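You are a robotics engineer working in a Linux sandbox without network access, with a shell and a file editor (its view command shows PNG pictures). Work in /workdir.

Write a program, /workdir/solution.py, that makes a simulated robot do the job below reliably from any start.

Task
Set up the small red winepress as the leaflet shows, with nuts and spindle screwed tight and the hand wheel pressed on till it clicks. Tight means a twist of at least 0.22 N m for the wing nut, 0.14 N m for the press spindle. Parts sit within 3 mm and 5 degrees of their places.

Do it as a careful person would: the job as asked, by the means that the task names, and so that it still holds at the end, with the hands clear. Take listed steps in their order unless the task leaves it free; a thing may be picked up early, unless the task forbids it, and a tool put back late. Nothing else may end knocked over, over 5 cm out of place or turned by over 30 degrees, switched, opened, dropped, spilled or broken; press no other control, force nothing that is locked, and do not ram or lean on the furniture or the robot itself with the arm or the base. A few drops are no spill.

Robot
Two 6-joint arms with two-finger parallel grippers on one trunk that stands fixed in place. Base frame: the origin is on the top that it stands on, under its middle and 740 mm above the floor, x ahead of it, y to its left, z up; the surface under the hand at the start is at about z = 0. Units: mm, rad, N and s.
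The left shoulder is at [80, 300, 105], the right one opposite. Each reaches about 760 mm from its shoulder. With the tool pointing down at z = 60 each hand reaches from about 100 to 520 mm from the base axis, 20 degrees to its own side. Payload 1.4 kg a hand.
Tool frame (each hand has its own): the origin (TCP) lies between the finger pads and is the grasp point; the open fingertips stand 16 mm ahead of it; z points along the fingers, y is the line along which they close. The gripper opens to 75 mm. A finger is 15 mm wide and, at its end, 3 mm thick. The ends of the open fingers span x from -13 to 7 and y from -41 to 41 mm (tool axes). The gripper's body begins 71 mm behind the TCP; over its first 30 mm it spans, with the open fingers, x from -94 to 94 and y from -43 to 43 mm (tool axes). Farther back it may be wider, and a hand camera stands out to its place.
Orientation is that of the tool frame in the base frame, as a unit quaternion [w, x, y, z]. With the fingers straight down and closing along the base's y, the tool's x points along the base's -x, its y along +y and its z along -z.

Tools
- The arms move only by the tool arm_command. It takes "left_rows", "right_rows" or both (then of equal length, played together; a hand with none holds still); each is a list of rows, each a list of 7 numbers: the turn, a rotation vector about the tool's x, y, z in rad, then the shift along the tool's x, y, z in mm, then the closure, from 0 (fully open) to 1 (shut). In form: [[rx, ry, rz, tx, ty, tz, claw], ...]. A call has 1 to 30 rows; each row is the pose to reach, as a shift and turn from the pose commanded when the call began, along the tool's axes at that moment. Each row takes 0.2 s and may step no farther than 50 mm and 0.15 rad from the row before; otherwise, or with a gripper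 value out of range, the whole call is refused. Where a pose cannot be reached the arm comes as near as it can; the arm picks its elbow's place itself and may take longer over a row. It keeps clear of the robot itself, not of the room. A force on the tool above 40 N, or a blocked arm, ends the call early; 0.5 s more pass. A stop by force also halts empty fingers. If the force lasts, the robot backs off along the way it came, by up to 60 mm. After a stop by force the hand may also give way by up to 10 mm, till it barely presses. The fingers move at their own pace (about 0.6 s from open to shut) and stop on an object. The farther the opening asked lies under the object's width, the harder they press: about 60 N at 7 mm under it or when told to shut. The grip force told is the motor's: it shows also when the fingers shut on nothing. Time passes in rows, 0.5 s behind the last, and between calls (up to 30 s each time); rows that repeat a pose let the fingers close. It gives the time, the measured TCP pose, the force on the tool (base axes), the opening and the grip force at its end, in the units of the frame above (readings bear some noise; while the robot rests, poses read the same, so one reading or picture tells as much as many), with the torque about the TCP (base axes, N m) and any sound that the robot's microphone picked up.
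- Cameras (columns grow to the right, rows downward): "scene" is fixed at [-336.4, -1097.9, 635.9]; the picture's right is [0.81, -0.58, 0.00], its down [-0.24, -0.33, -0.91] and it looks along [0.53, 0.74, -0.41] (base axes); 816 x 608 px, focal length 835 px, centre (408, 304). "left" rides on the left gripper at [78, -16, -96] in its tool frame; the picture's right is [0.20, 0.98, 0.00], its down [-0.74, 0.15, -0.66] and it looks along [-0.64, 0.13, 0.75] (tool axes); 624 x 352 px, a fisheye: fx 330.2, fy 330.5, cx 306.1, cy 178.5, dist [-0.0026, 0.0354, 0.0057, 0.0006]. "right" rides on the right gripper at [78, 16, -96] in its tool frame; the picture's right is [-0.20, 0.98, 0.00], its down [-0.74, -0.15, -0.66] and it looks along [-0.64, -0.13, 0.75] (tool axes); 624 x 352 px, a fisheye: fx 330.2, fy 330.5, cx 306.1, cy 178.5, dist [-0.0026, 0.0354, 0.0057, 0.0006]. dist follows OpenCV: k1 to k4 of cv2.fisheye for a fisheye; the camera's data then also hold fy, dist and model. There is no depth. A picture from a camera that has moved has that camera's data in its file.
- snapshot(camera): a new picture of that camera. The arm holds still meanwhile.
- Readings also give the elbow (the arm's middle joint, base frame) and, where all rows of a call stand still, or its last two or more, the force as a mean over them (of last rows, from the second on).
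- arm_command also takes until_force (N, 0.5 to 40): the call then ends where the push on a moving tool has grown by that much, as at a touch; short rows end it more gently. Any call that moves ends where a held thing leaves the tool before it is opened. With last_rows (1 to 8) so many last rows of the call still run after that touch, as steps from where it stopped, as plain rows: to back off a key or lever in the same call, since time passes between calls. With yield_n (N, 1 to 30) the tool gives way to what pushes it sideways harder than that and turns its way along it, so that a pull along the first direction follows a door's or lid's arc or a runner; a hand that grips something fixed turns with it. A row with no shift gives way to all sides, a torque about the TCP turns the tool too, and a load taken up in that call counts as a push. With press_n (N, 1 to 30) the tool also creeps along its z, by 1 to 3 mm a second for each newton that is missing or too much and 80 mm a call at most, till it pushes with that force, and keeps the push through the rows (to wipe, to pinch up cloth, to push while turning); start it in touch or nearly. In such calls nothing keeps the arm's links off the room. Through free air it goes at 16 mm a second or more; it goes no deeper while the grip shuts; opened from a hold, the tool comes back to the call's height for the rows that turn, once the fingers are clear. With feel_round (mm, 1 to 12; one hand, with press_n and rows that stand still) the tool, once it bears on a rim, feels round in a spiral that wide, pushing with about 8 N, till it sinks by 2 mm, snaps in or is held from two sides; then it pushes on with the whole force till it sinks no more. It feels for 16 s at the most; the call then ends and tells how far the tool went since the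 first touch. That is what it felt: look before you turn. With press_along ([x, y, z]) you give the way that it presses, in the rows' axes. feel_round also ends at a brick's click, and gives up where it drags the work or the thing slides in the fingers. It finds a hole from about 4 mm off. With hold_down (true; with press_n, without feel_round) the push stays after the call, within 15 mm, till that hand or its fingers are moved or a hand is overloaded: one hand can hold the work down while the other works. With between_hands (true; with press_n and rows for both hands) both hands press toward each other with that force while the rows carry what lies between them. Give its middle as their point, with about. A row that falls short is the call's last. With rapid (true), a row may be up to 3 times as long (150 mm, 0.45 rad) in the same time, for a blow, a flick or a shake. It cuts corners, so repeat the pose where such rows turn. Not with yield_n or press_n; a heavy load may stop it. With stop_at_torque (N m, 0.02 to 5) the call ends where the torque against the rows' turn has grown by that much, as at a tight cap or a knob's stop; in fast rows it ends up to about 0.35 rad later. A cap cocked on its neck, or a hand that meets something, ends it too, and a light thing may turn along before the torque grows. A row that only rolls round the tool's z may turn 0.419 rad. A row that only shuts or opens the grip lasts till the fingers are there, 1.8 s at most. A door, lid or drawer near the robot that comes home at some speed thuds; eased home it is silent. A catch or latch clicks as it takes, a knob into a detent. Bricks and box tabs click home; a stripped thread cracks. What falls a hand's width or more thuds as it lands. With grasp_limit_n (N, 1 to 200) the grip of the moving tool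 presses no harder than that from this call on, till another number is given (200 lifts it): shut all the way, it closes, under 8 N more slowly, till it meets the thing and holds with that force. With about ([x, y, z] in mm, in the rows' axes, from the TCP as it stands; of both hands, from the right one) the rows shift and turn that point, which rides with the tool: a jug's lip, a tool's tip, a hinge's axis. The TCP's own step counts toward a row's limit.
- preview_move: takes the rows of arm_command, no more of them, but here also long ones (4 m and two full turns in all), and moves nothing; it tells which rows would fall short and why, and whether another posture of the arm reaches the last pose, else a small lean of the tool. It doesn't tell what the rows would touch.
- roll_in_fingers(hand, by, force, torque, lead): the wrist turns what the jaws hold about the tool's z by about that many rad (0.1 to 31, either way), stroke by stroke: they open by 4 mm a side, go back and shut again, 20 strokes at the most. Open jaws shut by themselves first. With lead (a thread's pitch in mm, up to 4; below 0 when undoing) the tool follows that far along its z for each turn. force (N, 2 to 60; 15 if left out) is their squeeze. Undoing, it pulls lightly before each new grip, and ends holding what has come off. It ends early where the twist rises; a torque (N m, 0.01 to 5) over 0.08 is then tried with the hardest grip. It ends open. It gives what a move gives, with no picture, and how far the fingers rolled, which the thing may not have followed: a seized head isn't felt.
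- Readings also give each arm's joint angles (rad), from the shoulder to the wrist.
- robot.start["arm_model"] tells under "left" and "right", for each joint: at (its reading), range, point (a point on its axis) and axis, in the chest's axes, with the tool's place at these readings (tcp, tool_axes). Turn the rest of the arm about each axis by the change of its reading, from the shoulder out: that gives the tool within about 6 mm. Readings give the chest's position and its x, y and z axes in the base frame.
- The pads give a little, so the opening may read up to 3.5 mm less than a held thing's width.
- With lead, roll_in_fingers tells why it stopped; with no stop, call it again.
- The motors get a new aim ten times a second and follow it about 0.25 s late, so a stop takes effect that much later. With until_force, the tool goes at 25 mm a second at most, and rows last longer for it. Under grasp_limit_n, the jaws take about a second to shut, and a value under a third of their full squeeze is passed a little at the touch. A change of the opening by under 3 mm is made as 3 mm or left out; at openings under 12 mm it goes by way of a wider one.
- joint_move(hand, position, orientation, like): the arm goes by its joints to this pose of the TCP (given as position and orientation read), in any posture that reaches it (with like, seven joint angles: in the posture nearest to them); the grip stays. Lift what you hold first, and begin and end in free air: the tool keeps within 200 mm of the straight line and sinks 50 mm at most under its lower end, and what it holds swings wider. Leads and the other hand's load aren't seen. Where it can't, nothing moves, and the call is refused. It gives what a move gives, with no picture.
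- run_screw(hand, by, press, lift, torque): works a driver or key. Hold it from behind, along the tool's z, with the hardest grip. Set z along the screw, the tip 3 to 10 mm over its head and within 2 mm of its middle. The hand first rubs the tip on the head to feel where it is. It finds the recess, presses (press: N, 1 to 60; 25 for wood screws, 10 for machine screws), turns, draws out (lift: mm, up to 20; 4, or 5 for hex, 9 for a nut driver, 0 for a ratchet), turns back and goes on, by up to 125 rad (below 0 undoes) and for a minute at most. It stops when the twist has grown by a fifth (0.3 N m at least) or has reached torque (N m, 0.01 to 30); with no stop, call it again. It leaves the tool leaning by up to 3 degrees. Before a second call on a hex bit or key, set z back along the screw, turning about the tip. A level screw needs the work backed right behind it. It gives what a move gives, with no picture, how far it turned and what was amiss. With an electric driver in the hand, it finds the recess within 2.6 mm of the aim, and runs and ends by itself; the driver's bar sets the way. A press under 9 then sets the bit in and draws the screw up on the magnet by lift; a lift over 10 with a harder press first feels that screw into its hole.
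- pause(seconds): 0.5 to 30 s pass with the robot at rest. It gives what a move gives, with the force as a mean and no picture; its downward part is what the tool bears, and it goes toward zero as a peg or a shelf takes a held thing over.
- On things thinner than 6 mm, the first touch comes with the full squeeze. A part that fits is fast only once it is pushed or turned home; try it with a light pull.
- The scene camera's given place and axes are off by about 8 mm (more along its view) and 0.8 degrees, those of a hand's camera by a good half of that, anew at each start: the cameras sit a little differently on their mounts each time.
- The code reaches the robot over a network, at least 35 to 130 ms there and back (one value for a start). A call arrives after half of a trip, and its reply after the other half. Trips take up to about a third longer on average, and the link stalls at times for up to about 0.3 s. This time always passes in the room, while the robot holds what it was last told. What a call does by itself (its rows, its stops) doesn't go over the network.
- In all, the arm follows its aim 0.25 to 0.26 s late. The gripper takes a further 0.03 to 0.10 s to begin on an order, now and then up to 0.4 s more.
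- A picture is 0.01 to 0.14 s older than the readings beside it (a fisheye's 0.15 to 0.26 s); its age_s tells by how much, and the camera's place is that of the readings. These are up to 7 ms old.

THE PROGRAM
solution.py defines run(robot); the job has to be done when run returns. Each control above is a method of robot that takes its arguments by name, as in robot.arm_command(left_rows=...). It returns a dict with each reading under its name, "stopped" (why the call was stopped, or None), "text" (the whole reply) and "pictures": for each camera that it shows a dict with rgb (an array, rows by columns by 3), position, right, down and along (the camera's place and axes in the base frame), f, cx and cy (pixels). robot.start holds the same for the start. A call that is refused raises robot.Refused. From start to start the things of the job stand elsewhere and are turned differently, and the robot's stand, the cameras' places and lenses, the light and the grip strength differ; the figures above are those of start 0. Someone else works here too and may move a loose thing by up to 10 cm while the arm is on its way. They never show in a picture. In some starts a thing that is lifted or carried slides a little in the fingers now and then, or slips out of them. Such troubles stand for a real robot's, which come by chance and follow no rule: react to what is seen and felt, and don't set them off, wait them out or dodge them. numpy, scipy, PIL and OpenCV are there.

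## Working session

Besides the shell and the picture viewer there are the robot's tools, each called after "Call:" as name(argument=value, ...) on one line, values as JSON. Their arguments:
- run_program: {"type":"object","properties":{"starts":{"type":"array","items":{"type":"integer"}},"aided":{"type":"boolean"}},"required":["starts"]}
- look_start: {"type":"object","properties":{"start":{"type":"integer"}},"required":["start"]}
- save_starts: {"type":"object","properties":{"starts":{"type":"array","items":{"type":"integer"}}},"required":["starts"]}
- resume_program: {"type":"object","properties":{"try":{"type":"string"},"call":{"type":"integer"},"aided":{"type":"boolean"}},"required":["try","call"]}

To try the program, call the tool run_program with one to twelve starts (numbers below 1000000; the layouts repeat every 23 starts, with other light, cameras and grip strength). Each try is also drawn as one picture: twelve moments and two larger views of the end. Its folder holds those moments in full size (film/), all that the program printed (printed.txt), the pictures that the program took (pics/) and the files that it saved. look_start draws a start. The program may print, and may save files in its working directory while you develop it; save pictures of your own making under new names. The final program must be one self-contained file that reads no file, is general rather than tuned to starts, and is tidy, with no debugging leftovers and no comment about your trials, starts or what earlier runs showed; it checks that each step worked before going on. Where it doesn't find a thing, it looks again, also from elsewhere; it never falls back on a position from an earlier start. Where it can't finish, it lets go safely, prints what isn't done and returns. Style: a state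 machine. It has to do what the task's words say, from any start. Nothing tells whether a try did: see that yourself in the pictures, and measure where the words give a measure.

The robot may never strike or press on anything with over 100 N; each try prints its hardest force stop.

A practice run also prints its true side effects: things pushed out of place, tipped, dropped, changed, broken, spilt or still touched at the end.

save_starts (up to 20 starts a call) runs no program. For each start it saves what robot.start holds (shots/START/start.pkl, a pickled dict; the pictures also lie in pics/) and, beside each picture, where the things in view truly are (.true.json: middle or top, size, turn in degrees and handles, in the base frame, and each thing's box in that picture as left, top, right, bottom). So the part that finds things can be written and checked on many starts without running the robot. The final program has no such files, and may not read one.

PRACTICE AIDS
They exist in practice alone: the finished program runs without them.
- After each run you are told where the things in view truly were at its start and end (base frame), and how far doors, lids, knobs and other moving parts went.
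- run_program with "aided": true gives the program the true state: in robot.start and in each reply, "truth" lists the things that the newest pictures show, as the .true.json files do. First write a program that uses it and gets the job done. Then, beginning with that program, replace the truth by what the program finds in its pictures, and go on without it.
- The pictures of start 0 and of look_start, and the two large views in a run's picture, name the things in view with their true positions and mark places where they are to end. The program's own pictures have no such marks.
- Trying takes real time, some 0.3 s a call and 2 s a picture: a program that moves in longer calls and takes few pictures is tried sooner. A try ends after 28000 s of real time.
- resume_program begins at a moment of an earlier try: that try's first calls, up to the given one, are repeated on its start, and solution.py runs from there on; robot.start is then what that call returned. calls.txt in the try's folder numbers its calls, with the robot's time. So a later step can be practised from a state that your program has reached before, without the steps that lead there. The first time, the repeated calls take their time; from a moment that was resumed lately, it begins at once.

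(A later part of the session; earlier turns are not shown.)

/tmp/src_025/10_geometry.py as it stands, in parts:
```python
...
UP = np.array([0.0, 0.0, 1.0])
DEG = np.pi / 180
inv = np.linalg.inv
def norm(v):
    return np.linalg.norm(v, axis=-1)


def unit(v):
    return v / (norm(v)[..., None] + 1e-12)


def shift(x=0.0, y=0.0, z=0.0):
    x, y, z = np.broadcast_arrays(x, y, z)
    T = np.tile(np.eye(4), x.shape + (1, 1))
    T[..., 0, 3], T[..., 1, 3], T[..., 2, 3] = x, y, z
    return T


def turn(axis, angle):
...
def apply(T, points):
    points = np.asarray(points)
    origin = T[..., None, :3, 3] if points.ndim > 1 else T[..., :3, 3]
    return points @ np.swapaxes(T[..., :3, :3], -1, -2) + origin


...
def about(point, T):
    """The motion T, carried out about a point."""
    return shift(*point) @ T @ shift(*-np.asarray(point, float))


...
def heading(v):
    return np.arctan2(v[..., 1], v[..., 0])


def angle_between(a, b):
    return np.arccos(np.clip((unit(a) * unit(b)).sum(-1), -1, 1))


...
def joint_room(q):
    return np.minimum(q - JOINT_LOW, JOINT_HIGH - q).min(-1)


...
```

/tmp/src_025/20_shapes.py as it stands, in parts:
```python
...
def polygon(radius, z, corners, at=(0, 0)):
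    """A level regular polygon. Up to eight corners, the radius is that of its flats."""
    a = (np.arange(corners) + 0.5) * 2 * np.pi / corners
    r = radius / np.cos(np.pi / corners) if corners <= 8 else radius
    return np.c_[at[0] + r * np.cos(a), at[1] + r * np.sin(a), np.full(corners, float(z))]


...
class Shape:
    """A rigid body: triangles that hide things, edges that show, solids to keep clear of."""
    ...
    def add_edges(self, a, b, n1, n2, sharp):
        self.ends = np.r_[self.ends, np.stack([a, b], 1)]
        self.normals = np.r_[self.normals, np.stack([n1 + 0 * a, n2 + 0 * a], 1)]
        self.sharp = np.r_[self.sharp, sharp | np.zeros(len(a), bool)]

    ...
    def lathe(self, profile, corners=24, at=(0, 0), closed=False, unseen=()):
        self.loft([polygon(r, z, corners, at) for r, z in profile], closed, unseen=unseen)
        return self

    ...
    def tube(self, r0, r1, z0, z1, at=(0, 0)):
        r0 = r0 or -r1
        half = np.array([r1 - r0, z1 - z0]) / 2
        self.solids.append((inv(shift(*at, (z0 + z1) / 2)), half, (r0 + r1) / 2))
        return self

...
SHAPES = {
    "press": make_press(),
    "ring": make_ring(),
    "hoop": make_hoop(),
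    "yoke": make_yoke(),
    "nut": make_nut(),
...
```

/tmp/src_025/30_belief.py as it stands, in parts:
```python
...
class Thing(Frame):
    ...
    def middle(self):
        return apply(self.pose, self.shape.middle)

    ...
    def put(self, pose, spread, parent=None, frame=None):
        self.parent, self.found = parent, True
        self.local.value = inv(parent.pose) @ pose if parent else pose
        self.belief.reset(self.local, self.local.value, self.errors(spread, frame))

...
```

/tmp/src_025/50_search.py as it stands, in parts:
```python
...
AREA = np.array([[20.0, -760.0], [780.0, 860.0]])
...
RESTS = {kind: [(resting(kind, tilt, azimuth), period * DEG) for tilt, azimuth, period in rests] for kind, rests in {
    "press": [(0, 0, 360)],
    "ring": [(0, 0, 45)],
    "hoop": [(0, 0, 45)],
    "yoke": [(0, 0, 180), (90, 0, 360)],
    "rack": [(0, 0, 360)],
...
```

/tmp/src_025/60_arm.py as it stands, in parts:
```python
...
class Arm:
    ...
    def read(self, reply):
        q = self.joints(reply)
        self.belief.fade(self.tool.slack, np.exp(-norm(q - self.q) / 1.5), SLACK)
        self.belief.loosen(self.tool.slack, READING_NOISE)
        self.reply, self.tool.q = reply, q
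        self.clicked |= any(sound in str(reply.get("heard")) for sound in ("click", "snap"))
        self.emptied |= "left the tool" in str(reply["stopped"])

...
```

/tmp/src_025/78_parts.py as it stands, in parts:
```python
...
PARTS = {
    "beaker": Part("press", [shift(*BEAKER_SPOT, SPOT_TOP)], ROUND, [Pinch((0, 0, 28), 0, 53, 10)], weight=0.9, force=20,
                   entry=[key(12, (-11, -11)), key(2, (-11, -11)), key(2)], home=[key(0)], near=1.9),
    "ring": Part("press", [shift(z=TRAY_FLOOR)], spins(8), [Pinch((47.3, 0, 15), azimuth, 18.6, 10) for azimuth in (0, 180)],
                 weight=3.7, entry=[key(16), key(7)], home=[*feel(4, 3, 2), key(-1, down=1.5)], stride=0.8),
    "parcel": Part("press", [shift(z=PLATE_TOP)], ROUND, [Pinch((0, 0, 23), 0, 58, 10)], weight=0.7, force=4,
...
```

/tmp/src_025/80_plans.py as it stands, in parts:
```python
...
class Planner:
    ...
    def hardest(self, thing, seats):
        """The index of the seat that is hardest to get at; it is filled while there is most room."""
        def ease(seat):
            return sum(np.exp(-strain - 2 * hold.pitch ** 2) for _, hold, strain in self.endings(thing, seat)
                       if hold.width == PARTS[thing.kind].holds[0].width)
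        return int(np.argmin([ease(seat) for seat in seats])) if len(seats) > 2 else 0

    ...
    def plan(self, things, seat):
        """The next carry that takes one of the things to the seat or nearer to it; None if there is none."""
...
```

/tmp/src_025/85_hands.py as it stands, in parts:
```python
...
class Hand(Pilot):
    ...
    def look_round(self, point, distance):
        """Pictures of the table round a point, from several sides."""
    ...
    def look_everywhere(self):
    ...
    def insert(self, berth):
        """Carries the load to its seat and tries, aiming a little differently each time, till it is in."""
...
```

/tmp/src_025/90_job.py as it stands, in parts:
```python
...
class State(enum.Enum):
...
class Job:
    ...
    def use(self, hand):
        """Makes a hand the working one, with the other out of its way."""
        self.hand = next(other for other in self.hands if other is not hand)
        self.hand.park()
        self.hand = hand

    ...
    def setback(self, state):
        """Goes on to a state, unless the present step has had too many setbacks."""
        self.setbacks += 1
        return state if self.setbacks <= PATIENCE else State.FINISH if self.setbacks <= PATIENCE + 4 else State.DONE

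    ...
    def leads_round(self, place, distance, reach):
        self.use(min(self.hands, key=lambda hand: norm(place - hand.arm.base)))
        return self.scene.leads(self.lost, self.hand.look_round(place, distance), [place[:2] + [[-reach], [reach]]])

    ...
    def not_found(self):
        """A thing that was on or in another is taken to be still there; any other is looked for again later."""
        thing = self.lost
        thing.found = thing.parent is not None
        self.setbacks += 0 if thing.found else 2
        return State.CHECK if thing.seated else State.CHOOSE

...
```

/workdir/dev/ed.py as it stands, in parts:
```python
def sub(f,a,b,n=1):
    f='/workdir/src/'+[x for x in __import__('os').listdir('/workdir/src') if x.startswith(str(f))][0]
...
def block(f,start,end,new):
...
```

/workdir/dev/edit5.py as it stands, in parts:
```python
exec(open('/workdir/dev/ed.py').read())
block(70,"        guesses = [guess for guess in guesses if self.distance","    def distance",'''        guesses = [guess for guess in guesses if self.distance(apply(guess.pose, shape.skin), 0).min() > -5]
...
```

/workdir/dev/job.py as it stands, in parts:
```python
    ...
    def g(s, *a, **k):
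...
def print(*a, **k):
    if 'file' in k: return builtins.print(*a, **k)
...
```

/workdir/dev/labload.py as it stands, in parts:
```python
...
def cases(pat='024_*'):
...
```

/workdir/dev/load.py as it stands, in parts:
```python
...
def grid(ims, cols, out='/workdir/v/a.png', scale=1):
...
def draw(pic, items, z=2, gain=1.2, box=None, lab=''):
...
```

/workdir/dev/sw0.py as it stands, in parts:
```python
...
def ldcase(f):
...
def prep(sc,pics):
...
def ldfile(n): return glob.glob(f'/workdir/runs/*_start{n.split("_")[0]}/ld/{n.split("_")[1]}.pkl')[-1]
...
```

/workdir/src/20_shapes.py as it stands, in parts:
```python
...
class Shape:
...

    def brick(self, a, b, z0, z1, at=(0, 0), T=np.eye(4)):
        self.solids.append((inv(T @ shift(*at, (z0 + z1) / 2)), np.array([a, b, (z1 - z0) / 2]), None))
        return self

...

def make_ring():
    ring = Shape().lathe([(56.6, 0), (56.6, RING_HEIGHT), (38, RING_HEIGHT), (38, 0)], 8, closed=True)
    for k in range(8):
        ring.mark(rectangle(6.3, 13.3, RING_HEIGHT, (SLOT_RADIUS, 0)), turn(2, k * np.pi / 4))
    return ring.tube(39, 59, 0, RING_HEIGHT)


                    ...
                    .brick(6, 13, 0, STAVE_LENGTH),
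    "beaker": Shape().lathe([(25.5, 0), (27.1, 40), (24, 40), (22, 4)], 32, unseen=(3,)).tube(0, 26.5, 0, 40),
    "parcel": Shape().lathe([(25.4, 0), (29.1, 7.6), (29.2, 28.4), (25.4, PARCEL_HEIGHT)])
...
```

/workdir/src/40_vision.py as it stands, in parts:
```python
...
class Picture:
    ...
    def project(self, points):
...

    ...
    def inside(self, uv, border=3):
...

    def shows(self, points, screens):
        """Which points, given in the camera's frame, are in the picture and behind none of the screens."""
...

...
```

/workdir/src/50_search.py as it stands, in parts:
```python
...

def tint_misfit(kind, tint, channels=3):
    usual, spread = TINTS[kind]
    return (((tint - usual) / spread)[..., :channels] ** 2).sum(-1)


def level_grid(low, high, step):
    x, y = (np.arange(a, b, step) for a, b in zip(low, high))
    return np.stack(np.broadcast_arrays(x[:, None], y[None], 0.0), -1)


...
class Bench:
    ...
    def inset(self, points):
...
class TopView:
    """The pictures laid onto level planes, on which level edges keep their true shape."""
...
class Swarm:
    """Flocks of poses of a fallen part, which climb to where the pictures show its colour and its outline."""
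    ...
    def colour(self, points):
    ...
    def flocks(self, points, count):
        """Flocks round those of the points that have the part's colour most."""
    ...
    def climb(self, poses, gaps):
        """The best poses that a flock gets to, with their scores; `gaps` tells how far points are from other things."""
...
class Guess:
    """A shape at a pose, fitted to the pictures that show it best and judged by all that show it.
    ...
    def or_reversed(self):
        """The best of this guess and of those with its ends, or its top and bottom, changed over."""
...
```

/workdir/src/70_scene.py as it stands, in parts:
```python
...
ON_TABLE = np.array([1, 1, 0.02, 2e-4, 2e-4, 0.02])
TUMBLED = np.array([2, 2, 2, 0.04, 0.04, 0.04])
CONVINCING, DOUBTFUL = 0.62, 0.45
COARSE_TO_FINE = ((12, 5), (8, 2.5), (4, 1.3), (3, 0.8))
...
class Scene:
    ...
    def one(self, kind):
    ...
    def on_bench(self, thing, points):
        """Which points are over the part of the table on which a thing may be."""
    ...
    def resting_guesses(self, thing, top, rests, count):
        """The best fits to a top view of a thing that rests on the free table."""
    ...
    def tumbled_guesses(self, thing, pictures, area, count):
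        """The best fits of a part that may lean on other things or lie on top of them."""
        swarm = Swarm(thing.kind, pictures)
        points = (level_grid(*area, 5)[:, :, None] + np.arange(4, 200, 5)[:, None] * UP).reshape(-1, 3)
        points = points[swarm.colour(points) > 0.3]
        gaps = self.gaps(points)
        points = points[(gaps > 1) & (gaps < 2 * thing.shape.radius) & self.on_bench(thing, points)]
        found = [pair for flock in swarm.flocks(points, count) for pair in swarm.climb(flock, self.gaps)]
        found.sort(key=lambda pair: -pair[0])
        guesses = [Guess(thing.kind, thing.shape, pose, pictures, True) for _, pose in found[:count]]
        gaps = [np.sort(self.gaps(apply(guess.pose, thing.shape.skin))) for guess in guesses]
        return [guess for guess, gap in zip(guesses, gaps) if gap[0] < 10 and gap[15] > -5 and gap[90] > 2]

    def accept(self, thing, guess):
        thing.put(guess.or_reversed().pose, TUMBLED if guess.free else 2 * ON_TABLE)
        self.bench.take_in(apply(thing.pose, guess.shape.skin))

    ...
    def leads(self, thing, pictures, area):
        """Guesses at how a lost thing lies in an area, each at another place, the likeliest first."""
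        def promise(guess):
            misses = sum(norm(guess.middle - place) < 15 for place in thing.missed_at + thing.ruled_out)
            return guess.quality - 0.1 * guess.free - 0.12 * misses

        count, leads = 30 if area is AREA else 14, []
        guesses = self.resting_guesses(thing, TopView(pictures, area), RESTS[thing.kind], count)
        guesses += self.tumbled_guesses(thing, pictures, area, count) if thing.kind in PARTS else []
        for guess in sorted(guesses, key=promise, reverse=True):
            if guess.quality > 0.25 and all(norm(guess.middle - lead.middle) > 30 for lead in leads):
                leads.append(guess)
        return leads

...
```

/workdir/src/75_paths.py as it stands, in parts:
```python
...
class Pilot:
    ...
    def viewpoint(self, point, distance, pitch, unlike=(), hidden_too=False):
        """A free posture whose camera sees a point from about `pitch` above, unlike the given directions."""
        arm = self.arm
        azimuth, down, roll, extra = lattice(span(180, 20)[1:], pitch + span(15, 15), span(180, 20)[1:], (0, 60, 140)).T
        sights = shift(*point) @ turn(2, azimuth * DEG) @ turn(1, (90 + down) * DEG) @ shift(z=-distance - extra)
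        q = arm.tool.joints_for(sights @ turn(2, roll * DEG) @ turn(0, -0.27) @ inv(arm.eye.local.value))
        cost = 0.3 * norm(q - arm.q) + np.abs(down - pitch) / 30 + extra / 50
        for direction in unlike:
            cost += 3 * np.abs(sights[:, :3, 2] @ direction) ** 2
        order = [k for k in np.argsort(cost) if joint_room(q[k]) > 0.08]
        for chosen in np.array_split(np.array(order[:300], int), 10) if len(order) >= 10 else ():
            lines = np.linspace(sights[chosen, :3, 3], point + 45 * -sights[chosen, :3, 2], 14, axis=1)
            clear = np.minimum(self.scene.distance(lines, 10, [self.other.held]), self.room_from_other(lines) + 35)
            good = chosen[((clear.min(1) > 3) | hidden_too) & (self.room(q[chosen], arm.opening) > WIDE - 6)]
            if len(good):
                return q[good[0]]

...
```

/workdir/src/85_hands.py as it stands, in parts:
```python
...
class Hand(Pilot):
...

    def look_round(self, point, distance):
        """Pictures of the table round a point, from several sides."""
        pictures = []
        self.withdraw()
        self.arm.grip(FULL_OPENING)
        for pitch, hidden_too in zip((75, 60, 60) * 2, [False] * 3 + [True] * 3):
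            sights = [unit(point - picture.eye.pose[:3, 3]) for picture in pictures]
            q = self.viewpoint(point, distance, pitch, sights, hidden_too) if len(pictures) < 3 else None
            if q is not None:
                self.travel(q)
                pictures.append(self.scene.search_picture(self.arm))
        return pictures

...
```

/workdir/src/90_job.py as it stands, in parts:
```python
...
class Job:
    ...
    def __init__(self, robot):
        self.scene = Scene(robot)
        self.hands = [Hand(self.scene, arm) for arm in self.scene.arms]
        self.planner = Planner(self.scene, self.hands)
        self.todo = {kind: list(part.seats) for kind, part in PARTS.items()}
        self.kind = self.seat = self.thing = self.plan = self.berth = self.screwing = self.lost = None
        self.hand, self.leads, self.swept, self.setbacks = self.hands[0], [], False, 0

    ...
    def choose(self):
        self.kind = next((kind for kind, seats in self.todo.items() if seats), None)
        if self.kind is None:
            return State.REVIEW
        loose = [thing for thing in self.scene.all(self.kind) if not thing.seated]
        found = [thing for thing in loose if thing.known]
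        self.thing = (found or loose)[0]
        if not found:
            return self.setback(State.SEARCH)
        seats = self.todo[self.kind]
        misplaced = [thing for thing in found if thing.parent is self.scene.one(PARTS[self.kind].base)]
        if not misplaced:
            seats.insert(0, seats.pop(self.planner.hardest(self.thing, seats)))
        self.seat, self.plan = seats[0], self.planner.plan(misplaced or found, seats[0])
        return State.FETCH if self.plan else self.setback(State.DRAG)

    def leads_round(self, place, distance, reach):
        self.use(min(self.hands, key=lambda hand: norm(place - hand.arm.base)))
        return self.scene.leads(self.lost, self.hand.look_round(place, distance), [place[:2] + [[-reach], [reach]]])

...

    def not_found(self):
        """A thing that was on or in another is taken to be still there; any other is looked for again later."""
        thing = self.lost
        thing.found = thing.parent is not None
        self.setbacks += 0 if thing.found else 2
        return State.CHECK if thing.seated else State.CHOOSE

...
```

```bash
cd /workdir && cat > /tmp/e2.py <<'EOF'
exec(open('/workdir/dev/ed.py').read())
# beaker
sub(20,'''    def brick(self, a, b, z0, z1, at=(0, 0), T=np.eye(4)):''','''    def stripe(self, ring):
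        """A line round an upright wall."""
        ahead = np.roll(ring, -1, 0)
        outward = unit((ring + ahead) * [1, 1, 0])
        self.add_edges(ring, ahead, outward, outward, True)
        return self

    def brick(self, a, b, z0, z1, at=(0, 0), T=np.eye(4)):''')
sub(20,'''def make_ring():''','''def make_beaker():
    beaker = Shape().lathe([(20.8, 0), (26, 8.2), (27.1, 40), (23.8, 40), (22, 4)], 32, unseen=(4,))
    return beaker.stripe(polygon(26.8, 30, 32)).stripe(polygon(27, 35.8, 32)).tube(0, 26.5, 0, 40)


def make_ring():''')
sub(20,'''Shape().lathe([(25.5, 0), (27.1, 40), (24, 40), (22, 4)], 32, unseen=(3,)).tube(0, 26.5, 0, 40),''','make_beaker(),')
# viewpoint
sub(75,'''        order = [k for k in np.argsort(cost) if joint_room(q[k]) > 0.08]
        for chosen in np.array_split(np.array(order[:300], int), 10) if len(order) >= 10 else ():
''','''        order = np.argsort(cost)
        order = order[joint_room(q[order]) > 0.08]
        for chosen in (order[k:k + 30] for k in range(0, len(order), 30)):
''')
# look_round
sub(85,'''    def look_round(self, point, distance):''','''    def look_round(self, point, distance, count):''')
sub(85,'''zip((75, 60, 60) * 2, [False] * 3 + [True] * 3)''','''zip((75, 60, 60, 60) * 2, [False] * 4 + [True] * 4)''')
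sub(85,'''if len(pictures) < 3 else None
            if q is not None:''','''if len(pictures) < count else None
            if q is not None:''')
# job
block(90,'    def leads_round(','    def not_found(','''    def look_round(self, place, distance, count):
        self.use(min(self.hands, key=lambda hand: norm(place - hand.arm.base)))
        return self.hand.look_round(place, distance, count)

    def search(self):
        """Looks round the place where the thing was last."""
        self.lost, self.swept = self.thing.parent if self.thing.found else self.thing, False
        self.leads = []
        for place in self.lost.missed_at[-1:]:
            self.pictures = self.look_round(place * [1, 1, 0], 290, 4)
            self.leads = self.scene.leads(self.lost, self.pictures, square(place, 220))[:2]
        return State.VERIFY

    def sweep(self):
        """Looks over the whole table."""
        self.use(self.hands[0])
        self.pictures = [picture for hand in self.hands for picture in hand.look_everywhere()]
        self.leads, self.swept = self.scene.leads(self.lost, self.pictures, AREA)[:4], True
        return State.VERIFY

    def verify(self):
        """Takes a close look at the likeliest place."""
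        thing = self.lost
        if not self.leads:
            return State.NOT_FOUND if self.swept or thing.parent and len(thing.missed_at) < 3 else State.SWEEP
        place = self.leads.pop(0).middle
        pictures = self.look_round(place, 200, 3)
        pictures += [picture for picture in self.pictures if picture.shows(apply(inv(picture.eye.pose), place[None]), [])]
        found = self.scene.leads(thing, pictures[:5], square(place, 50))
        if not found or found[0].quality < (0.65 if thing.parent else 0.53 - 0.015 * self.setbacks):
            thing.ruled_out.append(place)
            return State.VERIFY
        self.scene.accept(thing, found[0])
        thing.seated = False
        return State.CHOOSE

''')
sub(90,'''        self.hand, self.leads, self.swept, self.setbacks = self.hands[0], [], False, 0''','''        self.hand, self.pictures, self.leads, self.swept, self.setbacks = self.hands[0], [], [], False, 0''')
sub(90,'''        seats = self.todo[self.kind]
        misplaced = [thing for thing in found if thing.parent is self.scene.one(PARTS[self.kind].base)]
        if not misplaced:
            seats.insert(0, seats.pop(self.planner.hardest(self.thing, seats)))
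        self.seat, self.plan = seats[0], self.planner.plan(misplaced or found, seats[0])
        return State.FETCH if self.plan else self.setback(State.DRAG)
''','''        seats = self.todo[self.kind]
        misplaced, on_table, racked = ([thing for thing in found if thing.parent is self.scene.one(kind) or thing.parent is kind]
                                       for kind in (PARTS[self.kind].base, None, "rack"))
        if not misplaced:
            seats.insert(0, seats.pop(self.planner.hardest(self.thing, seats)))
        plans = (self.planner.plan(group, seats[0]) for group in ([misplaced] if misplaced else [on_table, racked]) if group)
        self.seat, self.plan = seats[0], next(filter(None, plans), None)
        return State.FETCH if self.plan else self.setback(State.DRAG)
''')
sub(90,'''        misplaced, on_table, racked = ([thing for thing in found if thing.parent is self.scene.one(kind) or thing.parent is kind]
                                       for kind in (PARTS[self.kind].base, None, "rack"))
''','''        parents = self.scene.one(PARTS[self.kind].base), None, self.scene.one("rack")
        misplaced, on_table, racked = ([thing for thing in found if thing.parent is parent] for parent in parents)
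''')
sub(50,'''def level_grid(''','''def square(middle, reach):
    return middle[:2] + [[-reach], [reach]]


def level_grid(''')
EOF
python3 /tmp/e2.py; cat src/30_belief.py | sed -n 85,160p; grep -n "let_go(" src/*.py
```

```text
        G[:, self.local.at] += adjoint(self.pose)
        return G

    def relative(self, other):
        """This frame as the other sees it, and the Jacobian of that in its own axes."""
        pose = self.pose
        return inv(other.pose) @ pose, adjoint(inv(pose)) @ (self.jacobian() - other.jacobian())


class Tool(Frame):
    """The true tool frame: joint readings plus their offsets, flex under gravity and slack."""

    def __init__(self, base, side, errors, slack, q):
        super().__init__(base.belief, base, None)
        self.side, self.errors, self.slack, self.q = side, errors, slack, q

    def joint_error(self, q):
        offset, flex = self.errors.value.reshape(2, 6)
        return offset + flex * gravity_torque(q) + self.slack.value

    def frames(self, q):
        return self.parent.pose @ np.array(links(q + self.joint_error(q), self.side))

    def pose_at(self, q):
        return self.parent.pose @ forward(q + self.joint_error(q), self.side)

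    def joints_for(self, pose):
        """The joint readings at which the tool truly has this pose."""
        true = inverse(inv(self.parent.pose) @ pose, self.side)
        return true - self.joint_error(true - self.joint_error(true))

    @property
    def pose(self):
        return self.pose_at(self.q)

    def jacobian(self):
        columns = jacobian(self.frames(self.q), np.zeros(3)).T
        G = self.parent.jacobian()
        G[:, self.errors.at] = np.c_[columns, columns * gravity_torque(self.q)]
        G[:, self.slack.at] = columns
        return G


class Thing(Frame):
    """A part, lying on the table, seated on another part or held by a tool."""

    def __init__(self, belief, kind):
        super().__init__(belief, None, belief.add(np.eye(4), np.zeros(6)))
        self.kind, self.shape = kind, SHAPES[kind]
        self.found = self.seated = False
        self.missed_at, self.ruled_out = [], []

    @property
    def known(self):
        return self.found and getattr(self.parent, "known", True)

    @property
    def root(self):
        """The thing at the bottom of the pile that this one is in."""
        return self.parent.root if isinstance(self.parent, Thing) else self

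    @property
    def middle(self):
        return apply(self.pose, self.shape.middle)

    def errors(self, spread, frame):
        """Errors along and about a frame's axes (else the world's, through the middle) in the thing's own."""
        return adjoint(inv(self.pose) @ (shift(*self.middle) if frame is None else frame)) * spread

    def put(self, pose, spread, parent=None, frame=None):
        self.parent, self.found = parent, True
        self.local.value = inv(parent.pose) @ pose if parent else pose
        self.belief.reset(self.local, self.local.value, self.errors(spread, frame))

    def loosen(self, spread, frame=None):
        self.belief.loosen(self.local, self.errors(spread, frame))
src/85_hands.py:207:        self.let_go(None)
src/85_hands.py:210:    def let_go(self, parent):
src/85_hands.py:336:    def let_go(self):
src/90_job.py:181:        self.hand.let_go(self.berth.base)
src/90_job.py:218:            self.screwing.let_go()
src/90_job.py:234:        self.screwing.let_go()
src/90_job.py:278:                hand.let_go(self.berth.base if thing.seated else None)
```

```bash
cd /workdir && cat > /tmp/e3.py <<'EOF'
exec(open('/workdir/dev/ed.py').read())
sub(70,'''        guesses = [Guess(thing.kind, thing.shape, pose, pictures, True) for _, pose in found[:count]]
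        gaps = [np.sort(self.gaps(apply(guess.pose, thing.shape.skin))) for guess in guesses]
        return [guess for guess, gap in zip(guesses, gaps) if gap[0] < 10 and gap[15] > -5 and gap[90] > 2]
''','''        for _, pose in found[:count]:
            guess = Guess(thing.kind, thing.shape, pose, pictures, True)
            gaps = np.sort(self.gaps(apply(guess.pose, thing.shape.skin)))
            if gaps[0] < 10 and gaps[15] > -5 and gaps[90] > 2:
                yield guess
                rest = nearest_rest(thing.kind, guess.pose, PARTS[thing.kind].twins)
                if np.abs(apply(rest - guess.pose, thing.shape.skin)[:, 2]).max() < 7:
                    yield Guess(thing.kind, thing.shape, rest, pictures)
''')
sub(70,'''        thing.put(guess.or_reversed().pose, TUMBLED if guess.free else 2 * ON_TABLE)
''','''        pose = guess.or_reversed().pose
        if thing.kind in ALIKE_UPSIDE_DOWN and pose[2, 2] < 0:
            pose = pose @ about(thing.shape.middle, turn(0, np.pi))
        thing.put(pose, TUMBLED if guess.free else 2 * ON_TABLE)
''')
sub(70,'''CONVINCING, DOUBTFUL''','''ALIKE_UPSIDE_DOWN = ("ring", "parcel", "yoke", "wheel")
CONVINCING, DOUBTFUL''')
sub(70,'''        for guess in sorted(guesses, key=promise, reverse=True):
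''','''        for guess in guesses:
            guess.support -= 0.1 * (self.bench.inset(guess.middle) < -5)
        for guess in sorted(guesses, key=promise, reverse=True):
''')
sub(50,'''def tint_misfit(''','''def nearest_rest(kind, pose, twins):
    """The way to rest on the table that is most like a pose."""
    rests = np.concatenate([rest @ twins for rest, _ in RESTS[kind]])
    rest = rests[(rests[:, 2, :3] @ pose[2, :3]).argmax()]
    return shift(*apply(pose, SHAPES[kind].middle)[:2]) @ turn(2, heading((pose @ inv(rest))[:, 0])) @ rest


def tint_misfit(''')
EOF
python3 /tmp/e3.py; sed -n 1,75p src/10_geometry.py
cat > dev/sw3.py <<'EOF'
exec(open('/workdir/dev/sw0.py').read().split("if __name__")[0])
names=sys.argv[1:] or open('/workdir/v/cases.txt').read().split()
for n in names:
    sc,thing,areas,pics,tr=ldcase(ldfile(n)); thing.shape=SHAPES[thing.kind]
    P=prep(sc,pics); area=AREA if len(pics)>9 else areas[0] if isinstance(areas,list) else areas
    t0=time.process_time(); L=sc.leads(thing,P,area)
    def d(g): return min([norm((g.middle-t['centre'])*[1,1,.5]) for t in tr] or [999])
    hit=[i for i,g in enumerate(L) if d(g)<30]
    print('OK ' if hit and hit[0]==0 else 'ok2' if hit and hit[0]==1 else 'BAD',n,thing.kind,f'{time.process_time()-t0:.0f}s',[(t['centre'],t['tilt']) for t in tr][:2],'|',' | '.join(f'{"free" if g.free else "flat"} q{g.quality:.2f} d{d(g):.0f} z{g.middle[2]:.0f} t{angle_between(g.pose[:3,2],UP)/DEG:.0f}' for g in L[:3]),flush=True)
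EOF
export OMP_NUM_THREADS=1 OPENBLAS_NUM_THREADS=1; timeout 300 python3 dev/sw3.py 108_0126 108_0152 108_0160 112_0119
```

```text
import enum
import functools
import itertools
import types
import typing

import cv2
import numpy as np
from scipy.sparse.csgraph import dijkstra
from scipy.spatial.transform import Rotation

# ---------------------------------------------------------------------------
# Rigid motions (4 x 4 matrices in mm; most functions also take stacks of them)
# ---------------------------------------------------------------------------

UP = np.array([0.0, 0.0, 1.0])
DEG = np.pi / 180
inv = np.linalg.inv


def norm(v):
    return np.linalg.norm(v, axis=-1)


def unit(v):
    return v / (norm(v)[..., None] + 1e-12)


def shift(x=0.0, y=0.0, z=0.0):
    x, y, z = np.broadcast_arrays(x, y, z)
    T = np.tile(np.eye(4), x.shape + (1, 1))
    T[..., 0, 3], T[..., 1, 3], T[..., 2, 3] = x, y, z
    return T


def turn(axis, angle):
    angle = np.asarray(angle, float)
    i, j = (axis + 1) % 3, (axis + 2) % 3
    T = np.tile(np.eye(4), angle.shape + (1, 1))
    T[..., i, i] = T[..., j, j] = np.cos(angle)
    T[..., j, i], T[..., i, j] = np.sin(angle), -np.sin(angle)
    return T


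def motion(v):
    """The motion of a six-vector: shift, then rotation vector."""
    v = np.asarray(v, float)
    T = shift(v[..., 0], v[..., 1], v[..., 2])
    R = Rotation.from_rotvec(np.array(v[..., 3:]).reshape(-1, 3)).as_matrix()
    T[..., :3, :3] = R.reshape(v.shape[:-1] + (3, 3))
    return T


def six_vector(T):
    w = Rotation.from_matrix(T[..., :3, :3].reshape(-1, 3, 3)).as_rotvec()
    return np.concatenate([T[..., :3, 3], w.reshape(T.shape[:-2] + (3,))], -1)


def apply(T, points):
    points = np.asarray(points)
    origin = T[..., None, :3, 3] if points.ndim > 1 else T[..., :3, 3]
    return points @ np.swapaxes(T[..., :3, :3], -1, -2) + origin


def adjoint(T):
    """Carries a small motion (a six-vector) from T's frame into its parent's."""
    R = T[:3, :3]
    return np.block([[R, np.cross(T[:3, 3], R.T).T], [np.zeros((3, 3)), R]])


def about(point, T):
    """The motion T, carried out about a point."""
    return shift(*point) @ T @ shift(*-np.asarray(point, float))


OK  108_0126 beaker 5s [([427.0, -17.0, 25.0], 88)] | flat q0.87 d4 z26 t88
OK  108_0152 beaker 5s [([427.0, -17.0, 25.0], 88)] | free q0.96 d4 z25 t88
OK  108_0160 beaker 5s [([427.0, -17.0, 25.0], 88)] | flat q0.75 d4 z26 t88
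OK  112_0119 beaker 31s [([264.0, -299.0, 25.0], 88)] | flat q0.90 d19 z26 t88 | flat q0.38 d269 z20 t0
```

```bash
cd /workdir && export OMP_NUM_THREADS=1 OPENBLAS_NUM_THREADS=1; C=($(cat v/cases.txt)); timeout 570 python3 dev/sw3.py ${C[@]:0:46} > /tmp/a1.txt 2>&1 & timeout 570 python3 dev/sw3.py ${C[@]:46} > /tmp/a2.txt 2>&1; wait; cat /tmp/a1.txt /tmp/a2.txt | sed 's/\.0//g' | cut -c1-190
```

```text
OK  105_0097 ring 6s [([499, 473, 11], 0)] | flat q0.80 d8 z11 t0
OK  105_0154 parcel 5s [([506, 260, 18], 0)] | free q0.80 d7 z16 t1
OK  105_0187 parcel 4s [([478, 259, 18], 0)] | free q0.77 d7 z16 t1
OK  105_0248 stave 4s [([442, 497, 6], 90)] | flat q0.77 d9 z6 t90 | flat q0.27 d36 z6 t90
OK  105_0476 stave 4s [([402, 443, 21], 102), ([430, 525, 15], 80)] | free q0.65 d7 z20 t79 | flat q0.27 d236 z6 t90
OK  105_0629 stave 5s [([406, 438, 6], 90), ([430, 537, 13], 83)] | flat q0.72 d7 z6 t90 | free q0.68 d8 z13 t82
OK  105_0662 stave 5s [([164, 592, 6], 90), ([430, 537, 13], 83)] | flat q0.78 d10 z6 t90 | flat q0.36 d24 z6 t90 | flat q0.34 d48 z6 t90
OK  105_0718 stave 4s [([430, 537, 13], 83)] | free q0.68 d7 z12 t84 | flat q0.27 d313 z6 t90
OK  105_0983 hoop 5s [([564, 652, 9], 0)] | flat q0.94 d11 z9 t0
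OK  105_1015 hoop 5s [([565, 529, 9], 0)] | flat q0.91 d8 z8 t0
OK  105_1076 plunger 5s [([517, 57, 45], 26)] | free q0.82 d4 z45 t26
OK  105_1140 yoke 6s [([211, 435, 7], 0)] | flat q1.11 d7 z7 t0 | flat q0.79 d36 z7 t0 | flat q0.74 d34 z7 t0
OK  106_0067 beaker 5s [([441, 140, 24], 12)] | free q0.98 d2 z24 t12
OK  106_0142 ring 6s [([526, 548, 11], 0)] | flat q0.89 d3 z11 t0
BAD 106_0173 ring 4s [([526, 427, 20], 9)] | 
OK  107_0069 beaker 5s [([146, 111, 20], 0)] | flat q0.97 d1 z20 t0
OK  107_0341 ring 5s [([519, 456, 11], 0)] | flat q0.75 d10 z11 t0
OK  107_0404 parcel 5s [([333, 23, 18], 0)] | free q0.84 d5 z17 t1 | flat q0.28 d158 z29 t90
OK  107_0471 stave 4s [([321, 563, 32], 90)] | free q0.69 d9 z33 t90 | flat q0.32 d135 z6 t90
OK  107_0631 stave 5s [([379, 392, 45], 0)] | flat q0.51 d7 z45 t0 | free q0.34 d173 z14 t100
OK  107_0787 stave 5s [([379, 392, 45], 0), ([274, 427, 6], 90)] | flat q0.74 d5 z6 t90 | flat q0.54 d7 z45 t0
OK  107_1482 hoop 5s [([539, 664, 9], 0)] | free q0.86 d12 z7 t0
OK  107_1541 plunger 5s [([420, 5, 46], 33)] | free q0.73 d6 z46 t33
OK  107_1625 yoke 5s [([244, 118, 14], 0)] | free q0.96 d2 z14 t1 | flat q0.28 d44 z7 t0 | flat q0.28 d45 z7 t0
OK  108_0058 beaker 5s [([265, -463, 20], 0)] | flat q13 d4 z20 t0 | flat q0.30 d32 z26 t88
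OK  108_0089 beaker 5s [([324, -474, 25], 88)] | flat q13 d4 z26 t88
OK  108_0126 beaker 6s [([427, -17, 25], 88)] | flat q0.87 d4 z26 t88
OK  108_0280 beaker 5s [([409, 56, 25], 88)] | flat q0.88 d5 z26 t88
OK  108_0332 ring 6s [([515, 213, 11], 0)] | free q1.10 d5 z12 t0
OK  108_0386 parcel 5s [([335, -320, 18], 0)] | free q0.99 d4 z16 t1 | flat q0.27 d57 z29 t90 | flat q0.25 d68 z29 t90
OK  108_0615 stave 5s [([355, 266, 6], 90)] | flat q0.85 d3 z6 t90
OK  108_0718 stave 4s [([300, 211, 60], 30)] | free q0.82 d4 z59 t29 | free q0.33 d133 z43 t63
OK  108_0868 stave 4s [([287, 235, 51], 7), ([300, 211, 60], 30)] | free q0.76 d4 z60 t29 | free q0.36 d10 z66 t7
OK  108_1008 stave 4s [([284, 240, 51], 7), ([293, 224, 69], 22)] | free q0.57 d3 z68 t22
OK  108_1092 stave 4s [([169, 121, 21], 81)] | free q0.91 d4 z21 t81 | free q0.66 d160 z68 t22
OK  108_1173 stave 4s [([169, 121, 21], 81), ([285, 241, 51], 0)] | free q0.58 d4 z70 t0 | free q0.36 d184 z25 t73
OK  108_1270 stave 4s [([169, 121, 21], 81), ([283, 245, 51], 6)] | free q0.79 d4 z21 t81 | free q0.37 d10 z70 t2 | flat q0.28 d196 z6 t90
OK  108_1351 stave 4s [([169, 121, 21], 81), ([288, 235, 51], 0)] | free q0.72 d5 z21 t99 | free q0.48 d5 z70 t0 | flat q0.44 d206 z6 t90
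OK  108_1462 stave 4s [([169, 121, 21], 81), ([288, 235, 51], 0)] | free q0.31 d10 z66 t11 | free q0.28 d16 z38 t58 | free q0.26 d42 z45 t21
OK  108_1571 stave 4s [([169, 121, 21], 81), ([417, 172, 6], 90)] | flat q0.90 d4 z6 t90 | free q0.73 d4 z19 t75
OK  109_0384 ring 6s [([536, 179, 11], 0)] | flat q0.95 d9 z11 t0
OK  109_0416 ring 6s [([450, 153, 11], 0)] | flat q10 d8 z11 t0
OK  109_0475 parcel 5s [([304, -374, 18], 0)] | flat q0.63 d11 z18 t0 | flat q0.45 d121 z29 t90 | flat q0.28 d132 z29 t90
OK  109_0731 stave 5s [([343, 51, 6], 90)] | flat q0.64 d6 z6 t90 | flat q0.32 d47 z6 t90 | free q0.27 d48 z43 t1
OK  109_0826 stave 4s [([266, 96, 21], 80)] | free q0.80 d4 z21 t80 | free q0.30 d243 z27 t101
OK  109_0933 stave 5s [([378, 180, 6], 90)] | flat q0.76 d7 z6 t90 | flat q0.36 d35 z6 t90 | free q0.29 d142 z20 t101
OK  109_1087 stave 4s [([314, 344, 6], 90)] | flat q0.83 d6 z6 t90 | free q0.35 d17 z31 t56
OK  109_1176 stave 4s [([313, 343, 6], 90), ([347, 363, 6], 90)] | flat q0.83 d5 z6 t90 | flat q0.77 d6 z6 t90 | flat q0.45 d37 z6 t90
OK  109_1367 stave 4s [([181, 261, 51], 6), ([347, 363, 6], 90)] | flat q0.86 d6 z6 t90 | free q0.60 d4 z50 t6 | flat q0.39 d32 z6 t90
OK  109_1667 hoop 5s [([521, 263, 9], 0)] | flat q0.86 d9 z9 t0
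OK  109_1728 plunger 5s [([585, -464, 33], 0)] | flat q0.89 d14 z33 t0
BAD 109_1771 plunger 4s [([353, -109, 94], 0)] | 
OK  110_0068 beaker 5s [([217, -356, 20], 0)] | flat q0.96 d3 z20 t0
OK  110_0336 ring 4s [([473, 35, 20], 8)] | free q0.91 d3 z20 t8
OK  110_0390 parcel 4s [([553, -378, 18], 0)] | free q0.91 d4 z17 t0 | flat q0.30 d120 z29 t90
OK  110_0460 stave 4s [([330, 88, 14], 79)] | free q0.59 d3 z14 t80 | flat q0.28 d40 z6 t90
OK  110_0569 stave 4s [([181, 167, 28], 110)] | free q0.75 d1 z28 t70 | free q0.32 d29 z66 t19
OK  110_0780 stave 4s [([172, 277, 51], 0), ([177, 160, 27], 109)] | free q0.75 d2 z26 t70 | free q0.84 d2 z21 t79 | flat q0.33 d86 z13 t90
OK  110_0805 stave 4s [([172, 277, 51], 0), ([177, 160, 27], 109)] | free q0.73 d2 z27 t70 | flat q0.54 d3 z45 t0 | free q0.76 d3 z14 t79
OK  110_0853 stave 4s [([172, 276, 51], 0), ([176, 159, 27], 109)] | flat q0.84 d4 z6 t90
OK  110_1235 stave 4s [([172, 276, 51], 0), ([176, 159, 27], 109)] | free q0.77 d1 z27 t70
OK  111_0068 beaker 5s [([269, -357, 20], 0)] | flat q12 d19 z20 t0
OK  111_0362 ring 6s [([512, 111, 11], 0)] | free q19 d15 z12 t0
BAD 111_0418 parcel 5s [([491, -248, 32], 1), ([491, -248, 18], 0)] | free q0.64 d174 z18 t16 | flat q0.40 d49 z29 t90 | flat q0.38 d102 z29 t90
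OK  111_0475 stave 5s [([412, 88, 6], 90)] | flat q0.91 d14 z6 t90 | flat q0.46 d19 z6 t90 | flat q0.40 d44 z6 t90
OK  111_0562 stave 5s [([298, 67, 13], 90)] | flat q0.97 d12 z13 t90 | flat q0.59 d24 z13 t90 | flat q0.53 d44 z13 t90
OK  111_0672 stave 4s [([513, 175, 6], 90)] | free q0.86 d14 z5 t90 | free q0.49 d292 z13 t89 | free q0.41 d37 z39 t14
OK  111_0983 stave 5s [([287, 266, 51], 0), ([157, -163, 6], 90)] | flat q0.77 d16 z6 t90 | free q0.74 d15 z12 t91 | flat q0.44 d32 z6 t90
OK  111_1709 hoop 5s [([530, 210, 9], 0)] | flat q17 d12 z9 t0
OK  112_0298 ring 6s [([481, 156, 11], 0)] | flat q10 d21 z11 t0
OK  112_0352 parcel 5s [([274, -396, 29], 90)] | flat q0.61 d19 z29 t90 | free q0.55 d91 z32 t84
OK  112_0584 stave 5s [([398, 30, 6], 90)] | flat q0.79 d18 z6 t90 | flat q0.37 d49 z6 t90
OK  112_0702 stave 4s [([165, 84, 6], 90)] | flat q0.89 d19 z6 t90 | flat q0.45 d48 z6 t90
OK  112_0870 stave 5s [([218, 142, 6], 90), ([164, 84, 6], 90)] | flat q0.89 d20 z6 t90 | flat q0.84 d20 z6 t90
OK  112_0986 stave 4s [([218, 142, 6], 90), ([164, 84, 6], 90)] | flat q0.72 d23 z6 t90
OK  113_0060 beaker 5s [([478, -317, 20], 0)] | flat q17 d9 z20 t0 | flat q0.42 d34 z20 t180 | flat q0.29 d123 z26 t88
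OK  113_0091 beaker 5s [([405, -347, 27], 25)] | free q13 d9 z27 t25
OK  113_0168 ring 5s [([175, -46, 15], 4)] | free q0.95 d10 z15 t4
OK  114_0069 beaker 5s [([331, -443, 25], 88)] | flat q0.95 d1 z26 t88
OK  114_0096 beaker 5s [([362, -468, 25], 88)] | flat q0.90 d2 z26 t88
OK  114_0129 beaker 5s [([223, -349, 25], 88)] | flat q11 d2 z26 t88 | flat q0.38 d96 z26 t88 | flat q0.26 d69 z26 t88
OK  114_0335 ring 6s [([487, 62, 11], 0)] | flat q0.85 d3 z11 t0
OK  114_0395 parcel 5s [([415, -267, 18], 0)] | free q0.75 d2 z16 t1 | flat q0.42 d207 z29 t90
OK  114_0455 stave 5s [([250, 209, 62], 36)] | free q0.65 d2 z63 t144 | flat q0.37 d45 z13 t90 | flat q0.28 d55 z13 t90
OK  114_0704 stave 4s [([257, 318, 51], 0), ([258, 275, 51], 0)] | flat q0.44 d4 z45 t0
OK  114_0937 stave 4s [([228, 211, 62], 35), ([272, 142, 6], 90)] | flat q0.81 d2 z6 t90 | flat q0.58 d30 z6 t90 | flat q0.33 d36 z6 t90
ok2 114_1027 stave 4s [([229, 252, 51], 0), ([241, 206, 51], 6)] | flat q0.66 d137 z6 t90 | free q0.61 d4 z27 t98 | free q0.55 d8 z66 t6
OK  114_1130 stave 4s [([237, 216, 51], 0), ([199, 158, 28], 99)] | free q0.68 d3 z28 t99 | free q0.51 d6 z62 t1 | flat q0.50 d90 z6 t90
OK  114_1232 stave 4s [([236, 222, 51], 6), ([196, 164, 27], 98)] | free q0.67 d3 z27 t98 | free q0.41 d12 z74 t4 | flat q0.31 d62 z45 t0
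OK  114_1321 stave 5s [([236, 222, 51], 6), ([196, 164, 27], 98)] | flat q0.80 d2 z6 t90 | free q0.59 d4 z27 t99
OK  114_1551 stave 4s [([236, 221, 51], 6), ([195, 164, 27], 98)] | free q0.61 d5 z28 t98 | flat q0.39 d60 z45 t0 | flat q0.65 d81 z6 t90
```

```bash
cd /workdir && export OMP_NUM_THREADS=1 OPENBLAS_NUM_THREADS=1; cat > dev/sw4.py <<'EOF'
exec(open('/workdir/dev/sw0.py').read().split("if __name__")[0])
ims=[]
for n in sys.argv[1:]:
    sc,thing,areas,pics,tr=ldcase(ldfile(n)); thing.shape=SHAPES[thing.kind]
    P=prep(sc,pics); area=AREA if len(pics)>9 else areas[0] if isinstance(areas,list) else areas
    G=sorted(sc.resting_guesses(thing,TopView(P,area),RESTS[thing.kind],14)+list(sc.tumbled_guesses(thing,P,area,14)),key=lambda g:-g.quality)
    print(n,[(t['centre'],t['tilt']) for t in tr]); 
    for g in G[:5]: print('  ',g.free,f'q{g.quality:.2f} sup {g.support:.2f}',g.tint,g.middle,round(angle_between(g.pose[:3,2],UP)/DEG),'inset',sc.bench.inset(g.middle).round())
    for p in P[:3]: ims.append(draw(p,[(g.shape,inv(p.eye.pose)@g.pose) for g in G[:2] if p.inside(p.project(apply(inv(p.eye.pose),g.middle)))],1,1.2,lab=n))
grid(ims,3)
EOF
timeout 300 python3 dev/sw4.py 106_0173 111_0418 112_0352
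```

```text
106_0173 [([526.0, 427.0, 20.0], 9)]
111_0418 [([491.0, -248.0, 32.0], 1), ([491.0, -248.0, 18.0], 0)]
   True q0.64 sup 0.35 [-0.09 -0.05  0.18] [532.29 -78.98  17.88] 16 inset 226.0
   True q0.63 sup 0.33 [-0.11 -0.09  0.12] [530.82 -83.19  23.36] 166 inset 228.0
   True q0.63 sup 0.33 [-0.1  -0.07  0.15] [531.24 -82.22  22.18] 166 inset 227.0
   True q0.62 sup 0.33 [-0.09 -0.06  0.18] [532.08 -79.65  18.89] 17 inset 226.0
   True q0.59 sup 0.33 [-0.1  -0.07  0.19] [534.18 -77.17  15.17] 18 inset 224.0
112_0352 [([274.0, -396.0, 29.0], 90)]
   True q0.69 sup 0.35 [-0.08 -0.03  0.13] [ 254.22 -398.01   28.47] 91 inset 121.0
   True q0.68 sup 0.34 [-0.09 -0.05  0.12] [ 254.28 -398.03   28.52] 91 inset 121.0
   True q0.67 sup 0.34 [-0.09 -0.04  0.11] [ 254.21 -397.91   28.41] 91 inset 122.0
   True q0.66 sup 0.33 [-0.08 -0.04  0.11] [ 254.19 -397.84   28.43] 91 inset 122.0
   True q0.66 sup 0.34 [-0.09 -0.06  0.13] [ 254.22 -398.     28.25] 89 inset 121.0
```

View /workdir/v/a.png

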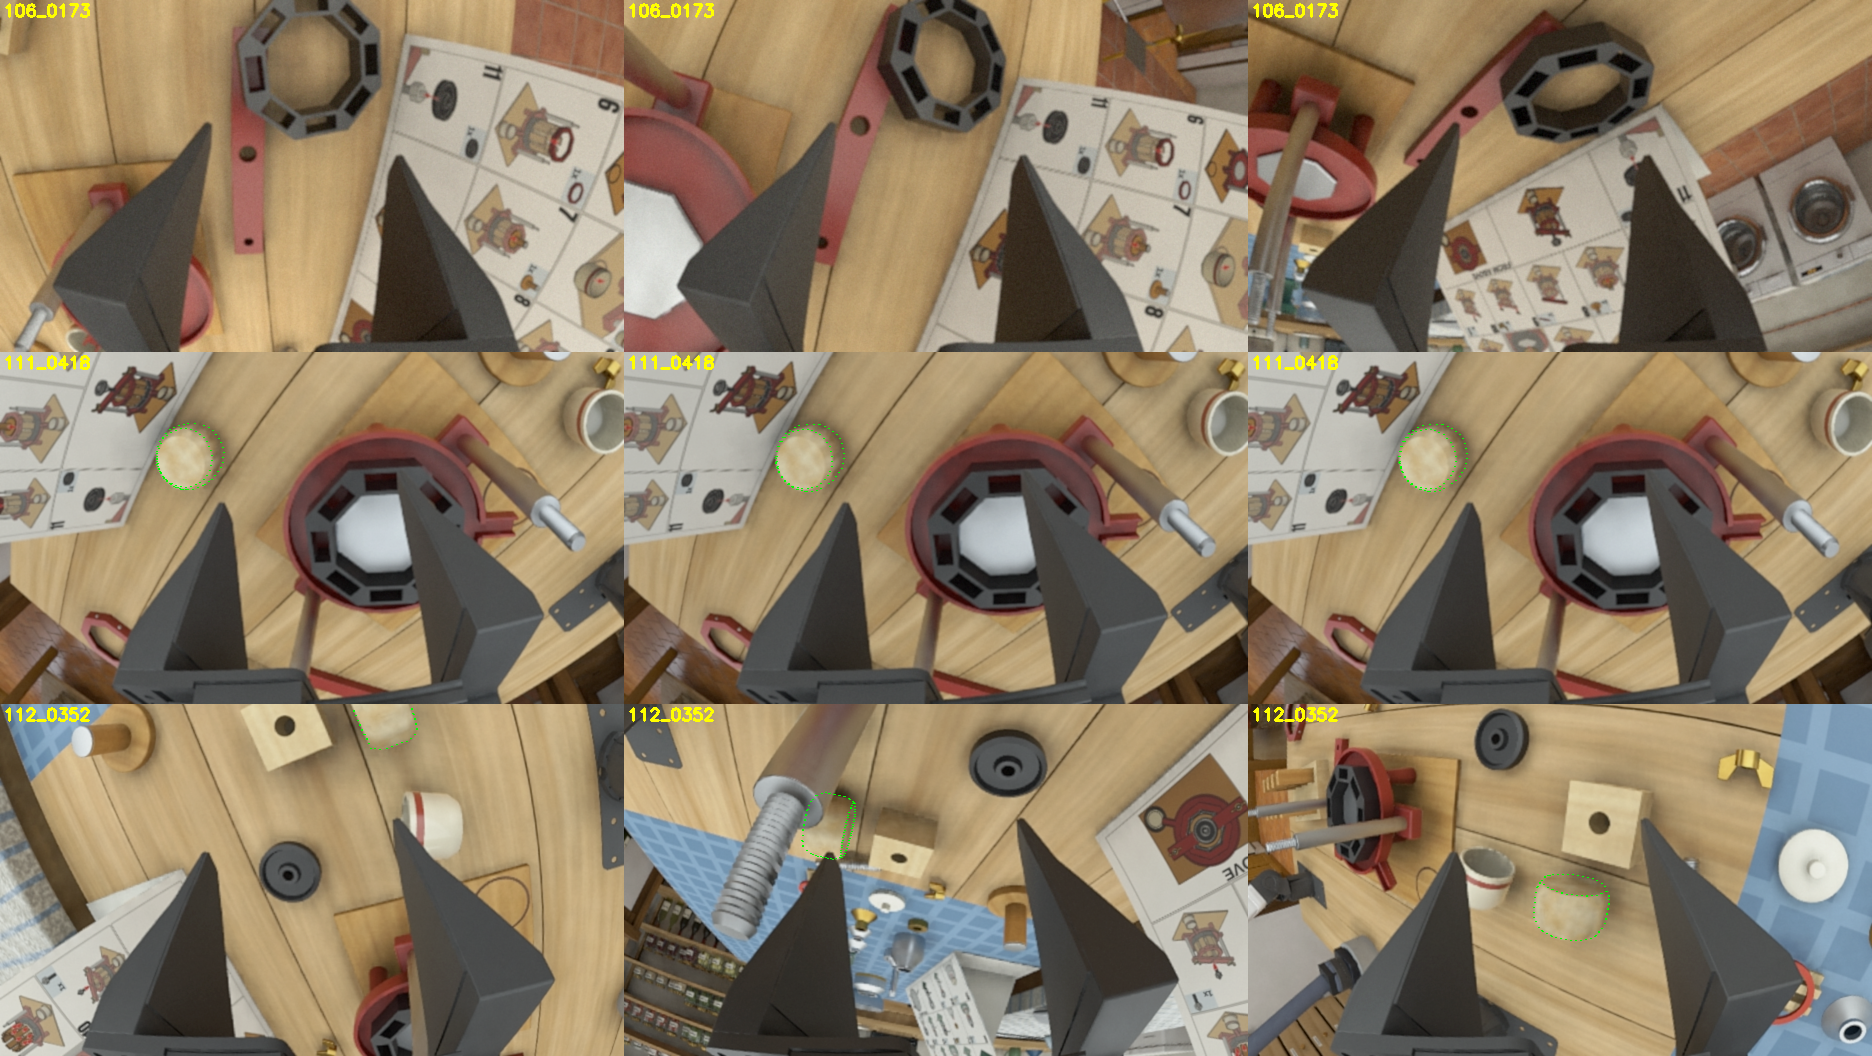

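```bash
cd /workdir && export OMP_NUM_THREADS=1 OPENBLAS_NUM_THREADS=1; cat > /tmp/t.py <<'EOF'
exec(open('/workdir/dev/sw0.py').read().split("if __name__")[0])
sc,thing,areas,pics,tr=ldcase(ldfile('106_0173')); P=prep(sc,pics); area=areas[0]; print(area, sc.one('yoke').middle)
swarm = Swarm(thing.kind, P)
points = (level_grid(*area, 5)[:, :, None] + np.arange(4, 200, 5)[:, None] * UP).reshape(-1, 3)
c=swarm.colour(points); print(c.max(), (c>0.3).sum()); points = points[c > 0.3]
gaps = sc.gaps(points)
points = points[(gaps > 1) & (gaps < 2 * thing.shape.radius) & sc.on_bench(thing, points)]; print(len(points))
for flock in swarm.flocks(points, 14):
    for s,pose in swarm.climb(flock, sc.gaps)[:1]:
        g=Guess(thing.kind, thing.shape, pose, P, True); gaps = np.sort(sc.gaps(apply(g.pose, thing.shape.skin)))
        print(round(s,2),g.middle,round(g.quality,2),gaps[[0,15,90]])
EOF
python3 /tmp/t.py
```

```text
[[330.23 204.03]
 [730.23 604.03]] [474.55 354.45   7.  ]
2.5389667 86420
26375
0.98 [527.75 428.96  21.02] 0.86 [-19.3  -10.52  12.81]
1.01 [527.75 428.96  21.02] 0.86 [-19.31 -10.52  12.81]
0.95 [527.75 428.96  21.02] 0.86 [-19.3  -10.52  12.81]
0.98 [527.75 428.96  21.03] 0.86 [-19.32 -10.53  12.82]
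1.0 [527.75 428.96  21.02] 0.86 [-19.31 -10.52  12.81]
0.96 [527.76 428.96  21.02] 0.86 [-19.3  -10.51  12.81]
0.91 [527.75 428.95  21.03] 0.87 [-19.85 -11.65  15.62]
0.8 [527.75 428.95  21.03] 0.85 [-19.05 -11.85  14.1 ]
0.34 [510.34 405.7   67.51] -0.11 [ 2.33 12.03 58.61]
0.98 [527.76 428.96  21.02] 0.86 [-19.3  -10.52  12.81]
0.95 [527.76 428.95  21.03] 0.85 [-17.9  -11.3   12.99]
0.91 [527.76 428.95  21.03] 0.85 [-17.89 -11.3   12.99]
0.23 [715.96 529.12  87.42] 0.13 [36.4  51.43 60.  ]
0.88 [527.74 428.95  21.04] 0.87 [-19.85 -11.63  15.63]
```

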